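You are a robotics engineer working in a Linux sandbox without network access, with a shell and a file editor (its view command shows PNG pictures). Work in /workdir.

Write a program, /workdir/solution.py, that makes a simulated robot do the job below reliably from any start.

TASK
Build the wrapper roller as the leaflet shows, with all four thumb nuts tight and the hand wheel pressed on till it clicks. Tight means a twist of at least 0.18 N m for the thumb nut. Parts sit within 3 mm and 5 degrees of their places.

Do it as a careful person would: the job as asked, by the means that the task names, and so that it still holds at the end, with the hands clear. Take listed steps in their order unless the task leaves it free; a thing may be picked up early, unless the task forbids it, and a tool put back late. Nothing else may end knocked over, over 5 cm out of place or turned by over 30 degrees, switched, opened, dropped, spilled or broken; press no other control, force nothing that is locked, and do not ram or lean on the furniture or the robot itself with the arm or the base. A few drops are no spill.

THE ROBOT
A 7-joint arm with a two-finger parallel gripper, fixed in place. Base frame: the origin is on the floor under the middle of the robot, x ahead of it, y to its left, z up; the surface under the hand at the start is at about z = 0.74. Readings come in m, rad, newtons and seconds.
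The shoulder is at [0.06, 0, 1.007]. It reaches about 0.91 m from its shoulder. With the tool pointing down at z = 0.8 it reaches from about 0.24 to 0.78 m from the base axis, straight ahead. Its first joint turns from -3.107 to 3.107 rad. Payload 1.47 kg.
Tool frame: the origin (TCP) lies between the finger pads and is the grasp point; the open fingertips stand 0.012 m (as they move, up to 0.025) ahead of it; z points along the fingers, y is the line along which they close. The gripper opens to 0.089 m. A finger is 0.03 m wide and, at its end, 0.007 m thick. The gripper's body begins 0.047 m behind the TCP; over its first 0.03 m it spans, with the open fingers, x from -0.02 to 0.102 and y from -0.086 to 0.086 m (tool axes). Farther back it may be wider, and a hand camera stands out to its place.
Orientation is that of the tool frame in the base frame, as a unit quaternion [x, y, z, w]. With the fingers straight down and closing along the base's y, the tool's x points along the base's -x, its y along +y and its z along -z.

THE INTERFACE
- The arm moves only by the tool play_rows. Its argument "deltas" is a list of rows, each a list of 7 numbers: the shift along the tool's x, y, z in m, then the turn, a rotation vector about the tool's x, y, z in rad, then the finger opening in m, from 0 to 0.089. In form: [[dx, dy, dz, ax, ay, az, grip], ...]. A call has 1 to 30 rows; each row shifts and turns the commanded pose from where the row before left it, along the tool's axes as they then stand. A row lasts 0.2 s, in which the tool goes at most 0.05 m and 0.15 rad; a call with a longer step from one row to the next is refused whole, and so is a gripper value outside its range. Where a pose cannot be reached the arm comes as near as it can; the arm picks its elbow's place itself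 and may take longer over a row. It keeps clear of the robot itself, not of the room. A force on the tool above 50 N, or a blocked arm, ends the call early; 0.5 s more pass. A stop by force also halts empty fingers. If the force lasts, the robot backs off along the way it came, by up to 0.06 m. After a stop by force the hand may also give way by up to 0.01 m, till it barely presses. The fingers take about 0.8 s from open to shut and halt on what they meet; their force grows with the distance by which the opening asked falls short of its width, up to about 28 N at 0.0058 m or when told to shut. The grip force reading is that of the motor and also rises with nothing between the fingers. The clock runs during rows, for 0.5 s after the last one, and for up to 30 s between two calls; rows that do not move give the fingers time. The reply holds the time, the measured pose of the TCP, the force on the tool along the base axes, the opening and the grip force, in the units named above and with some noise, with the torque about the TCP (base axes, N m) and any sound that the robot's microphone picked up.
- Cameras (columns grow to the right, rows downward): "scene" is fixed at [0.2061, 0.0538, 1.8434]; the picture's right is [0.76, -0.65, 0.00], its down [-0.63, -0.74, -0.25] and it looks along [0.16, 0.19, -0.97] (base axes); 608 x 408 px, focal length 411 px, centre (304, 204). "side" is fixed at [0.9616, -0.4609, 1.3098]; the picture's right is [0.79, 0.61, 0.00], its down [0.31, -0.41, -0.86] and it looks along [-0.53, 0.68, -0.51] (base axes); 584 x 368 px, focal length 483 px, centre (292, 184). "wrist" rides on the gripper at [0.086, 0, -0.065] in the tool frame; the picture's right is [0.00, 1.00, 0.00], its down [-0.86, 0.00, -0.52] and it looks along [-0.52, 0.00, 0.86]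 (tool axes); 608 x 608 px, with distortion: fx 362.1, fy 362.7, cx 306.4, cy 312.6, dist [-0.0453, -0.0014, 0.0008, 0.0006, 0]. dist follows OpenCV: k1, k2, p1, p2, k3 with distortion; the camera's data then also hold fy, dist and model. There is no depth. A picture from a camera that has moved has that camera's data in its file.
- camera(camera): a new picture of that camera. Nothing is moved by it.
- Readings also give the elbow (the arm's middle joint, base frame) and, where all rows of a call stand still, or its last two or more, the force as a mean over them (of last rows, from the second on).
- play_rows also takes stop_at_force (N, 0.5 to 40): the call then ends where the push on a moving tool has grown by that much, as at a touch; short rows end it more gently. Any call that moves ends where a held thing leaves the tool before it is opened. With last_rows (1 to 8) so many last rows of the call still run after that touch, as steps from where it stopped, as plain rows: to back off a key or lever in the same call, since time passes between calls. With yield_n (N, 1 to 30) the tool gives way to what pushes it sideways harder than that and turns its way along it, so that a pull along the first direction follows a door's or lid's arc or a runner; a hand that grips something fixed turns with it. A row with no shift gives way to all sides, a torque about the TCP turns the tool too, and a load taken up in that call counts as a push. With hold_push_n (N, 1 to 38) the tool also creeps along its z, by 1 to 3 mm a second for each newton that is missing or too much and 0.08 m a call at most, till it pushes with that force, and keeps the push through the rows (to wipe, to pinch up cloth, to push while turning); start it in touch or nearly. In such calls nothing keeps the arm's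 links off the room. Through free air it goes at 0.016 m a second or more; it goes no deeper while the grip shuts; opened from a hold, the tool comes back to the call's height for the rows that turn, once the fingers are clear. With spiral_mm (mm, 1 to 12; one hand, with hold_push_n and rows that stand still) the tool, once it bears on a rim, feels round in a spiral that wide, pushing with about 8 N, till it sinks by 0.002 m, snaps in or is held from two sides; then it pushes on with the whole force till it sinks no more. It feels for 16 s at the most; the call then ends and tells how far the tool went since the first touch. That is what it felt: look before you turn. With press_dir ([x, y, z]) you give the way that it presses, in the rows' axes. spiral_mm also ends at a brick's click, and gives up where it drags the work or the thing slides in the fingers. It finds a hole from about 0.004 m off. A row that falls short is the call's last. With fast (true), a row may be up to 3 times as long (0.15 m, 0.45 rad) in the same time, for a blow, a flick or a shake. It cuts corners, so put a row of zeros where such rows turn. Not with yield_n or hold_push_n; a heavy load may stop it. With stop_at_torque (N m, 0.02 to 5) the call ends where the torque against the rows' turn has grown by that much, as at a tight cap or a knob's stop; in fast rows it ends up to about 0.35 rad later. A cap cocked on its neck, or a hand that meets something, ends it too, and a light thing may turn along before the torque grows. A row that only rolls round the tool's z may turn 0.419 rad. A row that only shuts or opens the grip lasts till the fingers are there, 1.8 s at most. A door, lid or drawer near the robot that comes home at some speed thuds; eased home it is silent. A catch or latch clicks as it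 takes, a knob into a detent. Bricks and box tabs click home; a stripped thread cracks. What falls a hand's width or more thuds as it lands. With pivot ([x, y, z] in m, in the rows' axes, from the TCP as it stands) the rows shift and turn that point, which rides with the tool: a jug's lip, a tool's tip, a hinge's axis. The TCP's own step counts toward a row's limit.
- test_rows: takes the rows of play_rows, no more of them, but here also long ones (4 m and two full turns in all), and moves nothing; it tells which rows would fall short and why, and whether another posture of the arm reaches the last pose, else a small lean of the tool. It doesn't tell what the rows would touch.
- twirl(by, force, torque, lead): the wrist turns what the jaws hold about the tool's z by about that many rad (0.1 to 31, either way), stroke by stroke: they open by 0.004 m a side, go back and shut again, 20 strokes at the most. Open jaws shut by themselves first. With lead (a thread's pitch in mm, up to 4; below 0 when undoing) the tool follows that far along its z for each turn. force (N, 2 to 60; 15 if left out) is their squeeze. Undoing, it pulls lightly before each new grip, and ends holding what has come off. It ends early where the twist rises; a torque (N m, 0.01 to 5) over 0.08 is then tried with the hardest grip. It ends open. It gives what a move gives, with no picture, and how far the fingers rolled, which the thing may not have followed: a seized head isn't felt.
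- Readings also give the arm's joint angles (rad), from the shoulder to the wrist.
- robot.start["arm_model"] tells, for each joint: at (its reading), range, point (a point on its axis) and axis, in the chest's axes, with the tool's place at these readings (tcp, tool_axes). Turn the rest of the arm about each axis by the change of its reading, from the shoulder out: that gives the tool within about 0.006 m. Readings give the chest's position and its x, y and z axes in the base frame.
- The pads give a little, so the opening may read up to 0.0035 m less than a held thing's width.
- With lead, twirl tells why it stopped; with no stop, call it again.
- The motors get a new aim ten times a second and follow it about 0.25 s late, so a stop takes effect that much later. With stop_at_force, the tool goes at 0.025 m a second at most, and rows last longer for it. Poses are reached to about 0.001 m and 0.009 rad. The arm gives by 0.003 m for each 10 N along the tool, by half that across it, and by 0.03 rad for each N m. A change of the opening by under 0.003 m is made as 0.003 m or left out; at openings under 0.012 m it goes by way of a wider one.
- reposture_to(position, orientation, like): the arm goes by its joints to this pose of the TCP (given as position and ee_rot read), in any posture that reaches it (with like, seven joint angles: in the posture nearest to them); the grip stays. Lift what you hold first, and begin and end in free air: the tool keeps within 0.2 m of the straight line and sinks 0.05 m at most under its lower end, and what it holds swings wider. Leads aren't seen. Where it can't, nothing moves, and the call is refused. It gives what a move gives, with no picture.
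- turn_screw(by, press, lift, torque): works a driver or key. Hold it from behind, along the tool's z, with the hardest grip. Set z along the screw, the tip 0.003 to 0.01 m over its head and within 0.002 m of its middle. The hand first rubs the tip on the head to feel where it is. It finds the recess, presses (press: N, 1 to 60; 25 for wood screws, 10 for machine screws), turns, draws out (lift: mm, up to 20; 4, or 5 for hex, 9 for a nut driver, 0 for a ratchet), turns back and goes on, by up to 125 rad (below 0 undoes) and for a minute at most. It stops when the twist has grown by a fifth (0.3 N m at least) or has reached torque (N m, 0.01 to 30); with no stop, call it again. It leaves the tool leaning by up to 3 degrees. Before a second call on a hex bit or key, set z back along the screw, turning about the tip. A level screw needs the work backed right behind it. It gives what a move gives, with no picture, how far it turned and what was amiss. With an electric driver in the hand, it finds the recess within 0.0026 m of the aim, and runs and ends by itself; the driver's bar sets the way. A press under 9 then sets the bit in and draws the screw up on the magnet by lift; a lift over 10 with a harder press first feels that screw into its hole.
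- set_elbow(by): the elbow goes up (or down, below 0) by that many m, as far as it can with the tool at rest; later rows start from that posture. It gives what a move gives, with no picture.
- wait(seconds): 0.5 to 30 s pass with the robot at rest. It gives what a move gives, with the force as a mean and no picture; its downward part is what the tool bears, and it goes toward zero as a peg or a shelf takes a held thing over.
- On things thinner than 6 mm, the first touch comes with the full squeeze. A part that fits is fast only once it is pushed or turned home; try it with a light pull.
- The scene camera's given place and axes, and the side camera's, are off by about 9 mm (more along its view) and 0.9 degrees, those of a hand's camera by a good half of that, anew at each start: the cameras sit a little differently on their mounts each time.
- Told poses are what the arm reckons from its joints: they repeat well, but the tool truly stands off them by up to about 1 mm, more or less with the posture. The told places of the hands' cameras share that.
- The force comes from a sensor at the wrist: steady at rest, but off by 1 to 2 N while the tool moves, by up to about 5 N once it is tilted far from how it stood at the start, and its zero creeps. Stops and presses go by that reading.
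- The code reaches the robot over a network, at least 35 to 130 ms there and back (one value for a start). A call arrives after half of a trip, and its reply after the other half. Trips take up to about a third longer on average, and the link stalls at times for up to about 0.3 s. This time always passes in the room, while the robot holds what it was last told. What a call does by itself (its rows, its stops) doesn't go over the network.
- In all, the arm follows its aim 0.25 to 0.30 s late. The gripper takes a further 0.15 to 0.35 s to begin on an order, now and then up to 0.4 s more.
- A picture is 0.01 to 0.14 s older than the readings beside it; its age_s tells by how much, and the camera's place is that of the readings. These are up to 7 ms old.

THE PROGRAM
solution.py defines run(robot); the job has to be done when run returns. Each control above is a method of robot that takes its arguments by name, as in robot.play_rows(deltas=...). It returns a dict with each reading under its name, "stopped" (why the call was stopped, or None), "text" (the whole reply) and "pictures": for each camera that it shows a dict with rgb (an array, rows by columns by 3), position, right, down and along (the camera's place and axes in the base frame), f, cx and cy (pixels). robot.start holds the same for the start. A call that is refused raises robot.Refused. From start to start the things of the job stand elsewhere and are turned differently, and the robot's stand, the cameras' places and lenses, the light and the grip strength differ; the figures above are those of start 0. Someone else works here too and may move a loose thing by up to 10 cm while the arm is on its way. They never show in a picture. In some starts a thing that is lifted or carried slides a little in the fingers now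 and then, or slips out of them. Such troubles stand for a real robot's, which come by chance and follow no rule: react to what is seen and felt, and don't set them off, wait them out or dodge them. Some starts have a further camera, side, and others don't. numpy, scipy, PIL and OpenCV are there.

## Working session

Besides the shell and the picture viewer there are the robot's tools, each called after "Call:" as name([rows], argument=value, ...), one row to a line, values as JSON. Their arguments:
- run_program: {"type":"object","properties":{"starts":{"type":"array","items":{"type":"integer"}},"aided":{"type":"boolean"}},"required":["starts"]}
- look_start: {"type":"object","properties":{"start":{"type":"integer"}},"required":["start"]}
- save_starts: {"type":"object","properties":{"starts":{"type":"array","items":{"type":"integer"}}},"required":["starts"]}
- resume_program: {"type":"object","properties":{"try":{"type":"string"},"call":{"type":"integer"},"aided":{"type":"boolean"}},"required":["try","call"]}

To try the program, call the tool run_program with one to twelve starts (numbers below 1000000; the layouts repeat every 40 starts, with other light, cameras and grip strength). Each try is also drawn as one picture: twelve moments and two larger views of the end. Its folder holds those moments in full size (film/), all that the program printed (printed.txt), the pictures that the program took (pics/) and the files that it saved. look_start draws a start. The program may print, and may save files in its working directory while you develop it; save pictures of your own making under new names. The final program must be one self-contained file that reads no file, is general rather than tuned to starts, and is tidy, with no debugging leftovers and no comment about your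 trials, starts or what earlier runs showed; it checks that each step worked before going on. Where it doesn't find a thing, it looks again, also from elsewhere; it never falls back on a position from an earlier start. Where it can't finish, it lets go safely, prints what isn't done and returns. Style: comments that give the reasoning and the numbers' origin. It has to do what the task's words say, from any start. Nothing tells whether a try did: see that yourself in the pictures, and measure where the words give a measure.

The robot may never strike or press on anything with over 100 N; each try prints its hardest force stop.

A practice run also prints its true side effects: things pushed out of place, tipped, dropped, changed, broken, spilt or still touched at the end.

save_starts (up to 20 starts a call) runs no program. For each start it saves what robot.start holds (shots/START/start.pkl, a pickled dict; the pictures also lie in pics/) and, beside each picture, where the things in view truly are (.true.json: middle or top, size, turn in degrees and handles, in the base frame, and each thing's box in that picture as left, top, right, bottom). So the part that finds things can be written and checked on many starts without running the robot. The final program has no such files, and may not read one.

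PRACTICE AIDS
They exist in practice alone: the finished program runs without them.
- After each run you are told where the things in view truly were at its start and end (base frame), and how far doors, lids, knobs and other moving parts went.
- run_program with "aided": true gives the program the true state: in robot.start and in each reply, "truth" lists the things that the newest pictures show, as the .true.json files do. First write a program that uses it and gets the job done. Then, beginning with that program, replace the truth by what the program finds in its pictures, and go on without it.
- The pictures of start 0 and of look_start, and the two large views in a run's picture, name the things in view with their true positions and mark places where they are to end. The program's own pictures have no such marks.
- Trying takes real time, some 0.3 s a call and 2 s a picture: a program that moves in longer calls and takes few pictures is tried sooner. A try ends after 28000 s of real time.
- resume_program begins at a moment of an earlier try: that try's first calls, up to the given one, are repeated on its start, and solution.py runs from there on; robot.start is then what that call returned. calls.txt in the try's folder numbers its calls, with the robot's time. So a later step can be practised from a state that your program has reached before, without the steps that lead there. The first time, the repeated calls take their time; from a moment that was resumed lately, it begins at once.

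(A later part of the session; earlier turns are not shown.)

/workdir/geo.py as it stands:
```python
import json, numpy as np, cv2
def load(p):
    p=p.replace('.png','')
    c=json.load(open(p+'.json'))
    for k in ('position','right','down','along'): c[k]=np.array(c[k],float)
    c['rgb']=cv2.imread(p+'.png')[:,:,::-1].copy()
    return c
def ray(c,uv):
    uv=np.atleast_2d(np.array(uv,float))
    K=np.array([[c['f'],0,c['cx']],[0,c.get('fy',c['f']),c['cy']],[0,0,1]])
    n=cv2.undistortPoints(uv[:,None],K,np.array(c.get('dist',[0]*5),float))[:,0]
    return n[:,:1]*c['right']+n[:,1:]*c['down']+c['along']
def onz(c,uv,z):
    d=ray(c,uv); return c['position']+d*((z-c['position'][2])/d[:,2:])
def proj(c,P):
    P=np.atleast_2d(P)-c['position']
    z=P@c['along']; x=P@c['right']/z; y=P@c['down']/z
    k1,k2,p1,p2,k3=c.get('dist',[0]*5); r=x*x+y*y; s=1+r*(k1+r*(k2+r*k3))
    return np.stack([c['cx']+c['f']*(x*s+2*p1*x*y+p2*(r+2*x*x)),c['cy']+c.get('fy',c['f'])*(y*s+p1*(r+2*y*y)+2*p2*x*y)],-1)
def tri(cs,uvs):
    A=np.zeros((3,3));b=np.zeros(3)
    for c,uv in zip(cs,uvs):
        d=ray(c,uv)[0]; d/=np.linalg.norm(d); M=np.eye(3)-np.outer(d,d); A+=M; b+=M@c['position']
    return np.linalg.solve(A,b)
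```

View /workdir/v/a.png

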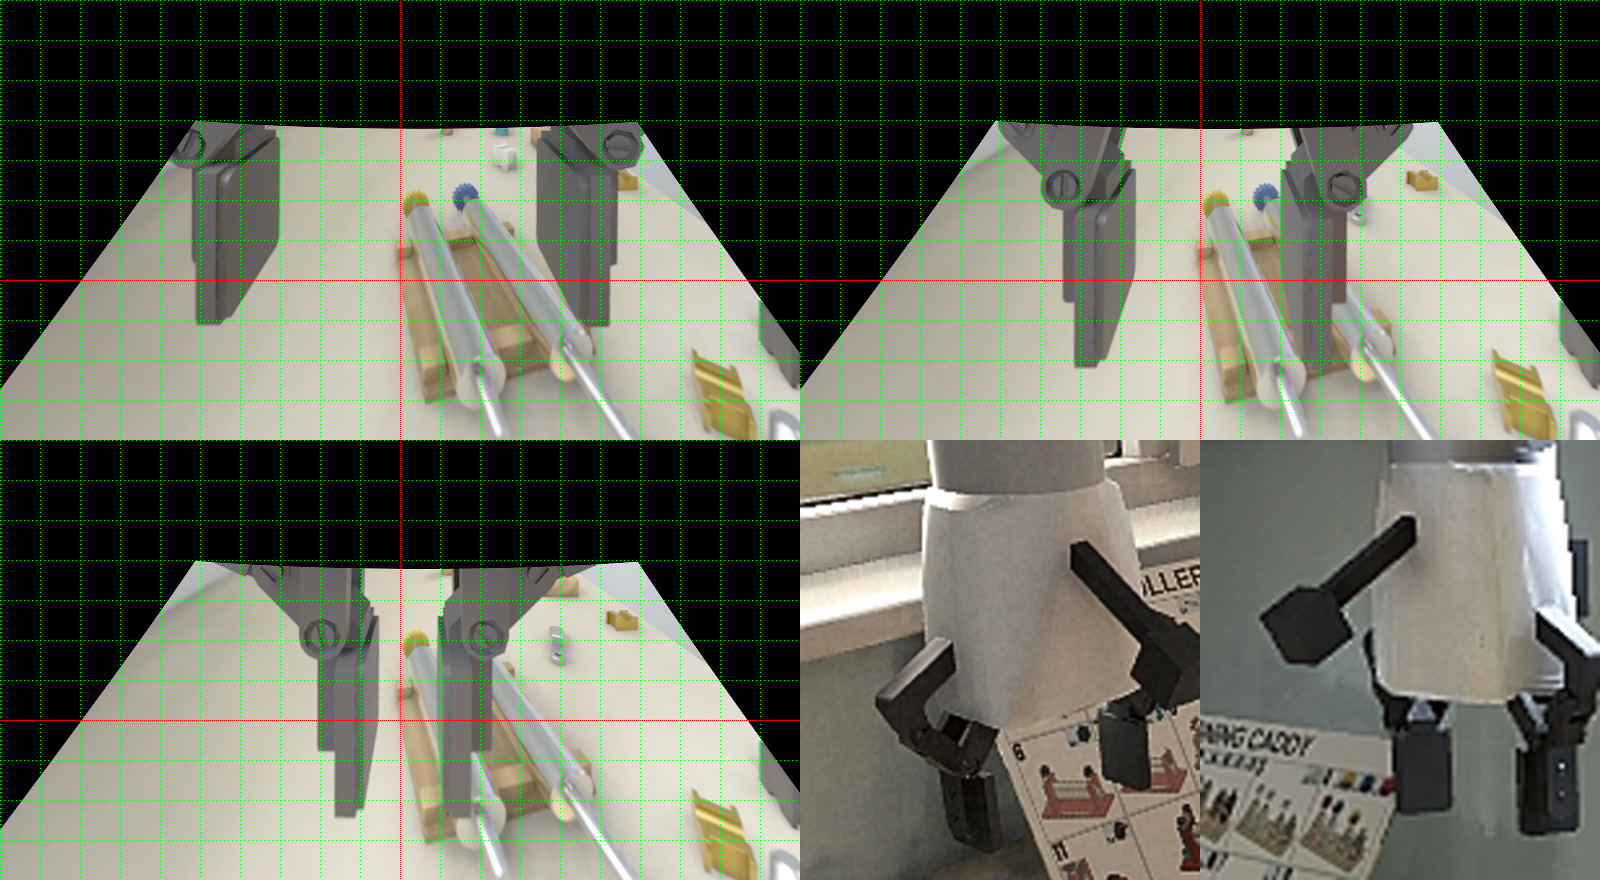

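```bash
cd /workdir && ls -la && cat base.py && cat mfit.py
```

```text
total 88
drwxr-xr-x  7 agent agent 4096 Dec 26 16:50 .
drwxr-xr-x 22 root  root  4096 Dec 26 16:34 ..
-rw-r--r--  1 agent agent 3299 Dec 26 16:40 base.py
-rw-r--r--  1 agent agent  378 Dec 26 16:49 cal.pkl
-rw-r--r--  1 agent agent 1119 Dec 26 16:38 geo.py
-rw-r--r--  1 agent agent  254 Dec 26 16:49 lst.py
-rw-r--r--  1 agent agent 1315 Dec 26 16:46 m_frame.py
-rw-r--r--  1 agent agent 2596 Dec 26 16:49 m_parts.py
-rw-r--r--  1 agent agent 7716 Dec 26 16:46 mfit.py
-rw-r--r--  1 agent agent 1061 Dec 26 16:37 mont.py
-rw-r--r--  1 agent agent  860 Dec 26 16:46 pf.pkl
-rw-r--r--  1 agent agent  860 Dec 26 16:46 pf2.pkl
drwxr-xr-x  2 agent agent 4096 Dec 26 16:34 pics
drwxr-xr-x  7 agent agent 4096 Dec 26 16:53 runs
drwxr-xr-x 22 agent agent 4096 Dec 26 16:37 shots
-rw-r--r--  1 agent agent 4232 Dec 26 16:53 solution.py
drwxr-xr-x  3 agent agent 4096 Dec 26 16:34 start0
-rw-r--r--  1 agent agent 1232 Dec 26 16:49 t.py
-rw-r--r--  1 agent agent  450 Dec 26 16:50 t2.py
drwxr-xr-x  2 agent agent 4096 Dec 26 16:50 v
import numpy as np, cv2, json, pickle
from scipy.spatial.transform import Rotation as Rot
Z=np.array([0,0,1.])
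def unit(v): v=np.array(v,float); return v/np.linalg.norm(v)
def down(yaw,tilt=0):
    "tool down; camera looks toward heading yaw; tilt>0 swings fingers toward the heading"
    h=np.array([np.cos(yaw),np.sin(yaw),0]); R=np.stack([-h,np.cross(Z,h),-Z],1)
    return R@Rot.from_rotvec([0,-tilt,0]).as_matrix()
CAM=np.array([0.086,0,-0.065]); ALONG=np.array([-0.5167,0,0.8561])
class Arm:
    def __init__(s,robot):
        s.r=robot; s.last=robot.start; s.grip=0.089; s.n=0
    @property
    def p(s): return np.array(s.last['position'])
    @property
    def R(s): return Rot.from_quat(s.last['ee_rot']).as_matrix()
    def rows(s,p,R,step=0.045,turn=0.14):
        p0,R0=s.p,s.R; rv=Rot.from_matrix(R0.T@R).as_rotvec()
        n=int(max(1,np.ceil(np.linalg.norm(p-p0)/step),np.ceil(np.linalg.norm(rv)/turn)))
        out=[]
        for i in range(n):
            Ri=R0@Rot.from_rotvec(rv*i/n).as_matrix()
            out.append([*(Ri.T@(p-p0)/n),*(rv/n),s.grip])
        return [[float(x) for x in r] for r in out]
    def go(s,p,R=None,step=0.045,turn=0.14,**kw):
        R=s.R if R is None else R
        rows=s.rows(np.array(p,float),R,step,turn)
        for i in range(0,len(rows),30):
            s.last=s.r.play_rows(deltas=rows[i:i+30],**kw)
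            if s.last['stopped']: print('STOP',s.last['stopped']); break
        return s.last
    def fingers(s,g):
        s.grip=g; s.last=s.r.play_rows(deltas=[[0,0,0,0,0,0,g]]); return s.last
    def shot(s,cam='wrist'):
        r=s.r.camera(camera=cam); return r['pictures'][cam]
    def view(s,target,dist,R):
        p=np.array(target)-R@(CAM+ALONG*dist); s.go(p,R); print(np.round(p,4),s.p,s.last['joint angles']); return s.shot()
    def fk(s,q):
        m=s.r.start['arm_model']; R=np.eye(3); t=np.zeros(3); ax=[]; pt=[]
        for a,p,d in zip(np.array(m['axis']),np.array(m['point']),q-np.array(m['at'])):
            ax.append(R@a); pt.append(R@p+t)
            Q=Rot.from_rotvec(unit(a)*d).as_matrix(); t=t+R@(p-Q@p); R=R@Q
        p=R@m['tcp']+t; ax=np.array(ax)
        J=np.vstack([np.cross(ax,p-np.array(pt)).T,ax.T])
        return p+s.r.start['chest position'],R@np.array(m['tool_axes']).T,J
    def ik(s,p,R):
        lim=np.array(s.r.start['arm_model']['range'])
        az=np.arctan2(p[1],p[0]-.06); head=np.arctan2(-R[1,0],-R[0,0])
        q=np.array([az,0.2,0,1.4,0,1.2,(az-head)%(2*np.pi)-np.pi])
        for it in range(60):
            pp,RR,J=s.fk(q); e=np.r_[p-pp,Rot.from_matrix(R@RR.T).as_rotvec()]
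            J=np.vstack([J,[0,0,1,0,0,0,0]]); e=np.r_[e,-q[2]]
            dq=np.linalg.solve(J.T@J+1e-4*np.eye(7),J.T@e); q=q+dq*min(1,0.3/max(1e-9,abs(dq).max()))
            q[:6]=np.clip(q[:6],lim[:6,0]+.03,lim[:6,1]-.03)
            if abs(e).max()<1e-4: break
        q[6]=(q[6]+np.pi)%(2*np.pi)-np.pi
        return q if abs(e).max()<1e-3 and abs(q[6])<3.0 else None
    def jump(s,p,R):
        q=s.ik(np.array(p),R)
        if q is None: return False
        try:
            s.last=s.r.reposture_to(position=[float(x) for x in p],orientation=Rot.from_matrix(R).as_quat().tolist(),like=q.tolist())
        except s.r.Refused as e:
            print('refused',e); return False
        return True
"development tool: parametric edge fit for measuring the parts"
import numpy as np, cv2, json
from scipy.spatial.transform import Rotation as Rot
from geo import load
def pose(x=0,y=0,z=0,yaw=0,rx=0,ry=0):
    T=np.eye(4); T[:3,:3]=Rot.from_euler('ZYX',[yaw,ry,rx]).as_matrix(); T[:3,3]=x,y,z; return T
def tw(v):
    T=np.eye(4); T[:3,:3]=Rot.from_rotvec(v[3:6]).as_matrix(); T[:3,3]=v[:3]; return T
def ap(T,X): return X@T[:3,:3].T+T[:3,3]
AX={'z':[0,1,2],'x':[2,0,1],'y':[1,2,0]}
def prism(poly,a,b,axis='z',poly2=None,lines=True):
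    "convex ccw polygon in (x,y) for z, (y,z) for x, (z,x) for y"
    p=np.array(poly,float); q=p if poly2 is None else np.array(poly2,float); n=len(p)
    lo=np.c_[p,np.full(n,a)][:,AX[axis]]; hi=np.c_[q,np.full(n,b)][:,AX[axis]]
    up=np.array([0,0,1.])[AX[axis]]
    side=np.cross(np.roll(lo,-1,0)-lo,hi-lo); side/=np.linalg.norm(side,axis=1)[:,None]
    N=np.vstack([side,up,-up]); D=np.r_[(side*lo).sum(1),b,-a]
    U=np.tile(up,(n,1))
    A=np.vstack([lo,hi,lo]); B=np.vstack([np.roll(lo,-1,0),np.roll(hi,-1,0),hi])
    n1=np.vstack([side]*3); n2=np.vstack([-U,U,np.roll(side,1,0)])
    return dict(N=N,D=D,A=A,B=B,n1=n1,n2=n2,solid=True)
def box(x0,x1,y0,y1,z0,z1): return prism([(x0,y0),(x1,y0),(x1,y1),(x0,y1)],z0,z1)
def ngon(u,v,r,n=24,ph=0):
    t=np.arange(n)*2*np.pi/n+ph; return np.c_[u+r*np.cos(t),v+r*np.sin(t)]
def cyl(u,v,r,a,b,axis='z',r2=None,n=24,ph=0): return prism(ngon(u,v,r,n,ph),a,b,axis,None if r2 is None else ngon(u,v,r2,n,ph))
def line(P,normal):
    P=np.array(P,float); n=np.tile(np.array(normal,float),(len(P)-1,1))
    return dict(A=P[:-1],B=P[1:],n1=n,n2=n,solid=False)
def ring(u,v,r,w,axis='z',sign=1):
    p=ngon(u,v,r,16); p=np.vstack([p,p[:1]]); return line(np.c_[p,np.full(17,w)][:,AX[axis]],np.array([0,0,sign])[AX[axis]])
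def moved(s,T):
    s=dict(s); R=T[:3,:3]
    for k in 'AB': s[k]=ap(T,s[k])
    for k in ('n1','n2'): s[k]=s[k]@R.T
    if s['solid']: s['N']=s['N']@R.T; s['D']=s['D']+s['N']@T[:3,3]
    return s
class Model:
    def __init__(m,parts,step=2.,like=None):
        A,B,n1,n2=(np.vstack([s[k] for s in parts]) for k in ('A','B','n1','n2'))
        drawn=np.concatenate([np.full(len(s['A']),not s['solid']) for s in parts])
        m.solids=[(s['N'],s['D']) for s in parts if s['solid']]
        L=np.linalg.norm(B-A,axis=1)
        m.k=like.k if like else np.maximum(1,np.round(L/step)).astype(int)
        i=np.repeat(np.arange(len(A)),m.k); f=np.concatenate([(np.arange(k)+.5)/k for k in m.k])
        m.X=A[i]+(B-A)[i]*f[:,None]; m.T=((B-A)/L[:,None])[i]; m.n1=n1[i]; m.n2=n2[i]
        m.drawn=drawn[i]; m.sharp=((m.n1*m.n2).sum(1)<.75)|m.drawn; m.len=(L/m.k)[i]
        if like: m.ok=like.ok; return
        e=.3; q1,q2,q3=(m.inside(m.X+e*d) for d in (m.n1-m.n2,m.n2-m.n1,m.n1+m.n2))
        m.ok=~((q1^q2)&~q3&m.sharp&~m.drawn)
    def inside(m,X): return np.any([(X@N.T<D).all(1) for N,D in m.solids],0)
    def hides(m,X,C):
        out=np.zeros(len(X),bool); V=C-X; V/=np.linalg.norm(V,axis=1)[:,None]
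        for N,D in m.solids:
            den=V@N.T; t=(D-.15-X@N.T)/np.where(abs(den)<1e-9,1e-9,den)
            out|=np.where(den<=-1e-9,t,0).max(1).clip(0)<np.where(den>-1e-9,t,1e9).min(1)
        return out
    def visible(m,C):
        f1=((C-m.X)*m.n1).sum(1)>0; f2=((C-m.X)*m.n2).sum(1)>0
        i=np.flatnonzero(m.ok&np.where(m.sharp,f1|f2,f1^f2))
        return i[~m.hides(m.X[i],C)]
class View:
    def __init__(v,path):
        c=load(path); v.c=c; v.name=path; v.img=cv2.GaussianBlur(c['rgb'].astype(np.float32),(0,0),.6)
        T=np.eye(4); T[:3,:3]=Rot.from_matrix(np.c_[c['right'],c['down'],c['along']]).as_matrix(); T[:3,3]=c['position']*1e3; v.T=T
    def px(v,P):
        c=v.c; z=np.maximum(P[:,2],1); x=P[:,0]/z; y=P[:,1]/z
        k1,k2,p1,p2,k3=c.get('dist',[0]*5); r=np.minimum(x*x+y*y,3); s=1+r*(k1+r*(k2+r*k3))
        return np.stack([c['cx']+c['f']*(x*s+2*p1*x*y+p2*(r+2*x*x)),c['cy']+c.get('fy',c['f'])*(y*s+p1*(r+2*y*y)+2*p2*x*y)],-1)
FM=np.zeros((608,608),np.uint8)
cv2.fillPoly(FM,[np.array([(112,400),(146,400),(170,465),(130,608),(0,608),(0,545)]),np.array([(444,400),(476,400),(608,545),(608,608),(470,608),(422,465)])],1)
def search(v,uv,n,L):
    s=np.arange(-L-1,L+1.01,.5); t=np.c_[-n[:,1],n[:,0]]; prof=0
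    for k in (-1,0,1):
        P=(uv[:,None]+n[:,None]*s[None,:,None]+k*t[:,None]).astype(np.float32)
        prof=prof+cv2.remap(v.img,P[...,0],P[...,1],cv2.INTER_LINEAR,borderMode=cv2.BORDER_REPLICATE)/3
    g=np.linalg.norm(prof[:,2:]-prof[:,:-2],axis=2); s=s[1:-1]
    a,b,c=g[:,:-2],g[:,1:-1],g[:,2:]; s=s[1:-1]
    sc=np.where((b>a)&(b>=c)&(b>4),np.sqrt(b)*np.exp(-.5*(s/(L*.6))**2),0); j=sc.argmax(1); r=np.arange(len(j))
    a,b,c=a[r,j],b[r,j],c[r,j]
    d=s[j]+.25*(a-c)/np.minimum(a-2*b+c,-1e-6)
    return d,np.where(sc[r,j]>0,np.minimum(1,b/25),0)
def fit(build,par,free,views,Ls=(10,7,5,3,2,2),step=2,prior=None,quiet=False,mask=FM):
    """build(par)->(solids,T); par has cam0..5 (mm, rad)"""
    par=dict(par); p0=dict(par)
    def state(p,like=None):
        s,T=build(p); return Model(s,step,like),T,tw(np.array([p['c%d'%i] for i in range(6)])*[1,1,1,1e-3,1e-3,1e-3])
    def vt(p,k): return tw(np.array([p.get('v%d_%d'%(k,i),0) for i in range(3)]+[0,0,0]))
    for L in Ls:
        m,T,E=state(par); obs=[]
        for k,v in enumerate(views):
            M=np.linalg.inv(vt(par,k)@v.T@E)@T; i=m.visible(np.linalg.inv(M)[:3,3])
            uv=v.px(ap(M,m.X[i])); t=v.px(ap(M,m.X[i]+m.T[i]*.2))-uv; ln=np.linalg.norm(t,axis=1); t/=ln[:,None]+1e-9; n=np.c_[t[:,1],-t[:,0]]
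            H,W=v.img.shape[:2]
            ok=(uv.min(1)>3)&(uv[:,0]<W-4)&(uv[:,1]<H-4); 
            if mask is not None: ok[ok]&=mask[uv[ok,1].astype(int),uv[ok,0].astype(int)]==0
            i,uv,n,ln=i[ok],uv[ok],n[ok],ln[ok]
            if len(i)==0: obs.append((i,uv,n,np.zeros(0))); continue
            d,w=search(v,uv,n,L); obs.append((i,uv+n*d[:,None],n,w*np.minimum(1,ln*5*m.len[i]/3)))
        def res(p):
            mm,T,E=state(p,m)
            return np.concatenate([((v.px(ap(np.linalg.inv(vt(p,k)@v.T@E)@T,mm.X[i]))-uv)*n).sum(1) for k,(v,(i,uv,n,w)) in enumerate(zip(views,obs))])
        r=res(par); w0=np.concatenate([o[3] for o in obs])
        J=np.stack([(res({**par,k:par.get(k,0)+1e-2})-r)/1e-2 for k in free],1)
        lam=np.array([(prior or {}).get(k,.02) for k in free]); off=np.array([par.get(k,0)-p0.get(k,0) for k in free])
        dx=np.zeros(len(free))
        for it in range(8):
            e=r+J@dx; w=w0/(1+(e/(L*.2))**2)
            Hs=(J.T*w)@J+np.diag(lam); dx=-np.linalg.solve(Hs,(J.T*w)@r+lam*off)
        for k,d in zip(free,dx): par[k]=par.get(k,0)+d
    if not quiet:
        sd=np.sqrt(np.diag(np.linalg.inv(Hs)))
        print('rms %.2f inl %.2f'%(np.sqrt((w*e*e).sum()/w.sum()),(w0*(abs(e)<.7)).sum()/w0.sum()),' '.join('%s=%.2f(%.2f)'%(k,par[k],s) for k,s in zip(free,sd) if k[0]!='v'))
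    return par
def draw(build,par,views,out,cols=3,size=600,step=1,pad=15):
    from mont import montage
    s,T=build(par); m=Model(s,step); E=tw(np.array([par['c%d'%i] for i in range(6)])*[1,1,1,1e-3,1e-3,1e-3]); ims=[]
    for k,v in enumerate(views):
        M=np.linalg.inv(tw(np.array([par.get('v%d_%d'%(k,i),0) for i in range(3)]+[0,0,0]))@v.T@E)@T; uv=v.px(ap(M,m.X[m.visible(np.linalg.inv(M)[:3,3])]))
        lo=uv.min(0).clip(0,607)-pad; hi=uv.max(0).clip(0,607)+pad; c=(lo+hi)/2; sc=size/(hi-lo).max()
        A=np.array([[sc,0,size/2-sc*c[0]],[0,sc,size/2-sc*c[1]]])
        im=cv2.warpAffine(v.c['rgb'][:,:,::-1].copy(),A,(size,size),flags=cv2.INTER_CUBIC)
        for p in uv@A[:,:2].T+A[:,2]: cv2.circle(im,(int(p[0]*16),int(p[1]*16)),14,(0,255,0),-1,cv2.LINE_AA,4)
        ims.append(im)
    montage(ims,out,cols)
```

```bash
cd /workdir && cat m_frame.py m_parts.py t.py geo.py lst.py mont.py solution.py; ls runs runs/* shots/0 shots/0/pics
```

```text
from mfit import *
import pickle
def frame(p):
    s=[box(p['x0'],p['x1'],p['y0'],p['y1'],0,p['h'])]
    for x in (-p['tx'],p['tx']):
        s.append(box(x-p['t'],x+p['t'],-p['si'],p['si'],p['h'],p['floor']))
        for g in (-1,1):
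            a,b=sorted([g*p['si'],g*p['so']]); s.append(box(x-p['t'],x+p['t'],a,b,p['h'],p['top']))
            s.append(cyl(x,g*p['sy'],p['sr'],p['top'],p['stop']))
    for g in (-1,1):
        s.append(cyl(g*p['px'],p['py'],p['pr'],p['h'],p['ptop']))
        s.append(cyl(p['gx'],g*p['gy'],p['gr'],p['h'],p['gtop']))
    return s,pose(p['x'],p['y'],p['z'],np.radians(p['yaw']))
if __name__=='__main__':
    V=[View('runs/003_start0/pics/%03d_wrist'%n) for n in (7,11,14,18,21,25,28,32,36,39,43,46)]
    p=dict(x0=-132,x1=112,y0=-57,y1=70,h=10,tx=81,t=7,si=12.5,so=38,floor=30,top=116,sy=28,sr=3,stop=138,px=43,py=49,pr=3.5,ptop=34,gx=-115,gy=12,gr=3.5,gtop=30,x=515+.707*(10-6),y=214+.707*(-10-6),z=740,yaw=-45,**{'c%d'%i:0 for i in range(6)})
    C=['c%d'%i for i in range(6)]
    p=fit(frame,p,['x','y','yaw']+C,V,(14,10,8,6),step=3)
    dims='x0 x1 y0 y1 h tx t si so floor top sy sr stop px py pr ptop gx gy gr gtop'.split()
    p=fit(frame,p,['x','y','yaw']+C+dims,V,(10,8,6,4,3,2,2),step=3)
    draw(frame,p,V[::2],'v/a.png',step=2)
    pickle.dump(p,open('pf.pkl','wb'))
from m_frame import *
C=['c%d'%i for i in range(6)]
def P(p): return pose(p['x'],p['y'],p['z'],np.radians(p['yaw']))
def bearing(p):
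    s=[box(-p['w']+p['f'],p['w']-p['f'],-p['c'],p['c'],0,p['h'])]
    for g in (-1,1):
        a,b=sorted([g*p['w'],g*(p['w']-p['f'])]); s.append(box(a,b,-p['l'],p['l'],0,p['h']))
    if 'g' in p:
        for g in (-1,1): s.append(line([(-p['w'],g*p['g'],p['h']),(p['w'],g*p['g'],p['h'])],(0,0,1)))
    return s,P(p)
def yoke(p):
    s=[box(-p['w'],p['w'],-p['sy'],p['sy'],0,p['h']),box(-p['bw'],p['bw'],-p['bl'],p['bl'],p['h'],p['bh'])]
    for g in (-1,1): s+=[cyl(0,g*p['sy'],p['r'],0,p['h']),ring(0,g*p['sy'],p['hr'],p['h'])]
    return s,P(p)
def nut(p):
    return [cyl(0,0,p['r'],p['n'],p['h'],n=12),cyl(0,0,p['nr'],0,p['n']),ring(0,0,p['hr'],p['h'])],P(p)
def guard(p):
    s=[box(p['x0'],p['x1'],-p['w'],p['w'],0,p['h'])]
    for g in (-1,1): s+=[cyl(0,g*p['gy'],p['r'],0,p['sh']),ring(0,g*p['gy'],p['hr'],p['sh'])]
    return s,P(p)
def table(p):
    s=[box(-p['l'],p['l'],p['y0'],p['y1'],p['z0'],p['z1']),box(-p['fl'],p['fl'],p['f0'],p['f1'],0,p['fh'])]
    for g in (-1,1):
        a,b=sorted([g*p['l'],g*(p['l']-p['t'])])
        s+=[box(a,b,p['y0'],p['y1'],p['z1'],p['h']),cyl(g*p['px'],0,p['r'],0,p['sh']),cyl(g*p['px'],0,p['lr'],p['sh'],p['z0'])]
    return s,P(p)
def wheel(p):
    s=[cyl(0,p['zc'],p['r'],-p['t'],p['t'],'x',n=32),ring(0,p['zc'],p['hr'],-p['t'],'x',-1),cyl(p['hy'],p['zc']+p['hz'],p['h1'],p['t'],p['hl'],'x',r2=p['h2'],n=16)]
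    s+=[box(p['b0'],p['b1'],-p['bw'],p['bw'],0,p['bh'])]
    return s,P(p)
def roller(p,pre=''):
    zc=p['zc']
    s=[cyl(0,zc,p['r'],-p['l'],p['l'],'x',n=32),cyl(0,zc,p['sr'],p['g1'],p['e'],'x'),cyl(0,zc,p['gr'],p['g0'],p['g1'],'x')]
    return s,P(p)
if __name__=='__main__':
    f=pickle.load(open('pf2.pkl','rb'))
    # z of the table is known to be 740: pin plate thickness by the overall height
    f.update(h=12,floor=38,top=116.5,stop=136)
    V=[View('runs/003_start0/pics/%03d_wrist'%n) for n in (7,11,14,18,21,25,28,32,36,39,43,46,193,211,206,215,144,184)]
    f=fit(frame,f,['x','y','yaw']+C+['top','floor','stop','ptop','gtop'],V,(4,3,2,2),step=3)
    c0={k:f[k] for k in C}
    V=[View('runs/004_start5/pics/%03d_wrist'%n) for n in (15,20,23,27,31,35,38)]
    g=dict(f,x=540-8.5,y=-181-10,yaw=-91,**{k:0 for k in C})
    g=fit(frame,g,['x','y','yaw']+C,V,(14,10,8,6,4,3,2),step=3)
    g=fit(frame,g,['x','y','yaw']+C+['top','floor','stop','ptop','gtop','h'],V,(3,2),step=3)
    c5={k:g[k] for k in C}
    pickle.dump((c0,c5),open('cal.pkl','wb'))
    draw(frame,g,V[1:],'v/a.png',step=2)
from m_parts import *
from mont import montage
c0,c5=pickle.load(open('cal.pkl','rb'))
def go(name,b,p,run,ns,fixed=(),Ls=(8,6,4,3,2,2)):
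    V=[View('runs/%s/pics/%03d_wrist'%(run,n)) for n in ns]
    dims=[k for k in p if k not in ('x','y','z','yaw') and k not in fixed]
    p=dict(p,**(c0 if run.endswith('0') else c5),z=740)
    vs=['v%d_%d'%(k,i) for k in range(len(V)) for i in range(3)]
    p=fit(b,p,['x','y','yaw'],V,(14,10,8),step=1,quiet=True)
    print(name); p=fit(b,p,['x','y','yaw']+dims+vs,V,Ls,step=1,prior={k:8 for k in vs})
    draw(b,p,V[:5],'v/%s.png'%name,cols=5,size=360,pad=8); return p
R='003_start0'
if __name__=='__main__':
  go('brass',bearing,dict(x=90,y=395,yaw=128,w=10.5,l=16,f=2.7,c=12,h=18,g=5),R,(50,55,60,65))
  go('white',bearing,dict(x=153,y=535,yaw=20,w=10.5,l=16,f=2.7,c=12,h=31,g=5),R,(67,72,77,82,87))
  go('black',bearing,dict(x=267,y=259,yaw=-114,w=10.5,l=16,f=2.7,c=12,h=28),R,(92,97,102,107,111))
  go('yoke',yoke,dict(x=201,y=438,yaw=-113,w=7,sy=28,h=7,bw=6,bl=11,bh=20,r=9,hr=3.5),R,(116,120,125,130))
  go('nut',nut,dict(x=586,y=34,yaw=35,r=13.5,n=5,h=18,nr=7,hr=3),R,(171,175,180,184))
  montage(['v/%s.png'%n for n in 'brass white black yoke nut'.split()],'v/a.png',1,label=False)
import json, numpy as np, cv2
def load(p):
    p=p.replace('.png','')
    c=json.load(open(p+'.json'))
    for k in ('position','right','down','along'): c[k]=np.array(c[k],float)
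    c['rgb']=cv2.imread(p+'.png')[:,:,::-1].copy()
    return c
def ray(c,uv):
    uv=np.atleast_2d(np.array(uv,float))
    K=np.array([[c['f'],0,c['cx']],[0,c.get('fy',c['f']),c['cy']],[0,0,1]])
    n=cv2.undistortPoints(uv[:,None],K,np.array(c.get('dist',[0]*5),float))[:,0]
    return n[:,:1]*c['right']+n[:,1:]*c['down']+c['along']
def onz(c,uv,z):
    d=ray(c,uv); return c['position']+d*((z-c['position'][2])/d[:,2:])
def proj(c,P):
    P=np.atleast_2d(P)-c['position']
    z=P@c['along']; x=P@c['right']/z; y=P@c['down']/z
    k1,k2,p1,p2,k3=c.get('dist',[0]*5); r=x*x+y*y; s=1+r*(k1+r*(k2+r*k3))
    return np.stack([c['cx']+c['f']*(x*s+2*p1*x*y+p2*(r+2*x*x)),c['cy']+c.get('fy',c['f'])*(y*s+p1*(r+2*y*y)+2*p2*x*y)],-1)
def tri(cs,uvs):
    A=np.zeros((3,3));b=np.zeros(3)
    for c,uv in zip(cs,uvs):
        d=ray(c,uv)[0]; d/=np.linalg.norm(d); M=np.eye(3)-np.outer(d,d); A+=M; b+=M@c['position']
    return np.linalg.solve(A,b)
import glob,sys
def pics(run):
    ok=[l.split()[0] for l in open(run+'/printed.txt') if '[' in l and 'refused' not in l]
    fs=sorted(glob.glob(run+'/pics/*_wrist.png'))[1:]
    d={}
    for f,l in zip(fs,ok): d.setdefault(l,[]).append(f)
    return d
import sys, cv2, numpy as np
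def montage(files, out, cols=2, scale=1.0, crop=None, label=True):
    ims=[]
    for f in files:
        im=cv2.imread(f) if isinstance(f,str) else f
        if im is None: continue
        if crop: im=im[crop[1]:crop[3],crop[0]:crop[2]]
        im=cv2.resize(im,None,fx=scale,fy=scale,interpolation=cv2.INTER_CUBIC if scale>1 else cv2.INTER_AREA)
        if label and isinstance(f,str): cv2.putText(im,'/'.join(f.split('/')[-3:]).replace('pics/','').replace('.png',''),(3,14),0,0.45,(0,255,255),1)
        ims.append(im)
    h=max(i.shape[0] for i in ims); w=max(i.shape[1] for i in ims)
    rows=(len(ims)+cols-1)//cols
    M=np.zeros((rows*h,cols*w,3),np.uint8)
    for k,i in enumerate(ims):
        M[k//cols*h:k//cols*h+i.shape[0],k%cols*w:k%cols*w+i.shape[1]]=i
    cv2.imwrite(out,M)
if __name__=='__main__':
    out,cols,scale=sys.argv[1],int(sys.argv[2]),float(sys.argv[3])
    a=sys.argv[4:]; crop=None
    if a[0].startswith('c='): crop=[int(x) for x in a[0][2:].split(',')]; a=a[1:]
    montage(a,out,cols,scale,crop)
import numpy as np, cv2, json, pickle
from scipy.spatial.transform import Rotation as Rot
Z=np.array([0,0,1.])
def unit(v): v=np.array(v,float); return v/np.linalg.norm(v)
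def down(yaw,tilt=0):
    "tool down; camera looks toward heading yaw; tilt>0 swings fingers toward the heading"
    h=np.array([np.cos(yaw),np.sin(yaw),0]); R=np.stack([-h,np.cross(Z,h),-Z],1)
    return R@Rot.from_rotvec([0,-tilt,0]).as_matrix()
CAM=np.array([0.086,0,-0.065]); ALONG=np.array([-0.5167,0,0.8561])
class Arm:
    def __init__(s,robot):
        s.r=robot; s.last=robot.start; s.grip=0.089; s.n=0
    @property
    def p(s): return np.array(s.last['position'])
    @property
    def R(s): return Rot.from_quat(s.last['ee_rot']).as_matrix()
    def rows(s,p,R,step=0.045,turn=0.14):
        p0,R0=s.p,s.R; rv=Rot.from_matrix(R0.T@R).as_rotvec()
        n=int(max(1,np.ceil(np.linalg.norm(p-p0)/step),np.ceil(np.linalg.norm(rv)/turn)))
        out=[]
        for i in range(n):
            Ri=R0@Rot.from_rotvec(rv*i/n).as_matrix()
            out.append([*(Ri.T@(p-p0)/n),*(rv/n),s.grip])
        return [[float(x) for x in r] for r in out]
    def go(s,p,R=None,step=0.045,turn=0.14,**kw):
        R=s.R if R is None else R
        rows=s.rows(np.array(p,float),R,step,turn)
        for i in range(0,len(rows),30):
            s.last=s.r.play_rows(deltas=rows[i:i+30],**kw)
            if s.last['stopped']: print('STOP',s.last['stopped']); break
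        return s.last
    def fingers(s,g):
        s.grip=g; s.last=s.r.play_rows(deltas=[[0,0,0,0,0,0,g]]); return s.last
    def shot(s,cam='wrist'):
        r=s.r.camera(camera=cam); return r['pictures'][cam]
    def view(s,target,dist,R):
        p=np.array(target)-R@(CAM+ALONG*dist); s.go(p,R); print(np.round(p,4),s.p,s.last['joint angles']); return s.shot()
    def fk(s,q):
        m=s.r.start['arm_model']; R=np.eye(3); t=np.zeros(3); ax=[]; pt=[]
        for a,p,d in zip(np.array(m['axis']),np.array(m['point']),q-np.array(m['at'])):
            ax.append(R@a); pt.append(R@p+t)
            Q=Rot.from_rotvec(unit(a)*d).as_matrix(); t=t+R@(p-Q@p); R=R@Q
        p=R@m['tcp']+t; ax=np.array(ax)
        J=np.vstack([np.cross(ax,p-np.array(pt)).T,ax.T])
        return p+s.r.start['chest position'],R@np.array(m['tool_axes']).T,J
    def ik(s,p,R):
        lim=np.array(s.r.start['arm_model']['range'])
        az=np.arctan2(p[1],p[0]-.06); head=np.arctan2(-R[1,0],-R[0,0])
        q=np.array([az,0.2,0,1.4,0,1.2,(az-head)%(2*np.pi)-np.pi])
        for it in range(60):
            pp,RR,J=s.fk(q); e=np.r_[p-pp,Rot.from_matrix(R@RR.T).as_rotvec()]
            J=np.vstack([J,[0,0,1,0,0,0,0]]); e=np.r_[e,-q[2]]
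            dq=np.linalg.solve(J.T@J+1e-4*np.eye(7),J.T@e); q=q+dq*min(1,0.3/max(1e-9,abs(dq).max()))
            q[:6]=np.clip(q[:6],lim[:6,0]+.03,lim[:6,1]-.03)
            if abs(e).max()<1e-4: break
        q[6]=(q[6]+np.pi)%(2*np.pi)-np.pi
        return q if abs(e).max()<1e-3 and abs(q[6])<3.0 else None
    def jump(s,p,R):
        q=s.ik(np.array(p),R)
        if q is None: return False
        try:
            s.last=s.r.reposture_to(position=[float(x) for x in p],orientation=Rot.from_matrix(R).as_quat().tolist(),like=q.tolist())
        except s.r.Refused as e:
            print('refused',e); return False
        return True
def run(robot):
    a=Arm(robot); rng=np.random.default_rng(0)
    R=down(np.radians(135)); p=np.array([.52,.36,.95]); a.jump(p,R)
    def say(t):
        r=a.last; print('%-22s'%t,r['time'],np.round((a.p-p)*1e3,1),np.round(Rot.from_matrix(a.R@R.T).as_rotvec()*1e3,0),r['joint angles'])
    def mv(d,n=1,still=0):
        nonlocal p
        d=np.array(d)*1e-3; p=p+d
        a.last=robot.play_rows(deltas=[[*(R.T@d/n).tolist(),0,0,0,.089]]*n+[[0,0,0,0,0,0,.089]]*still); say(str(np.round(d*1e3,1))+' %d %d'%(n,still))
    say('jump')
    for i in range(3): mv([0,0,-20],2)
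    for i in range(3): mv([0,0,-10],10)
    mv([0,0,0],1,10)
    for ax in range(2):
        for sg in (1,-1):
            for i in range(8): mv(np.eye(3)[ax]*.25*sg)
    for i in range(8): mv([0,0,-.25])
    for i in range(12): mv(rng.normal(size=3)*5,2)
    for i in range(12): mv(rng.normal(size=3)*5,8,3)
    for i in range(6): mv([0,0,6]); mv([0,0,-6],3)
runs:
002_start0
003_start0
004_start5
005_start0
006_start0

runs/002_start0:
calls.txt
film
film.png
pics
printed.txt
solution.py

runs/003_start0:
calls.txt
film
film.png
pics
printed.txt
solution.py

runs/004_start5:
calls.txt
film
film.png
pics
printed.txt
solution.py

runs/005_start0:
calls.txt
film
film.png
pics
printed.txt
solution.py

runs/006_start0:
calls.txt
film
film.png
pics
printed.txt
solution.py

shots/0:
pics
start.pkl

shots/0/pics:
000_scene.json
000_scene.png
000_scene.true.json
000_side.json
000_side.png
000_side.true.json
000_wrist.json
000_wrist.png
000_wrist.true.json
```

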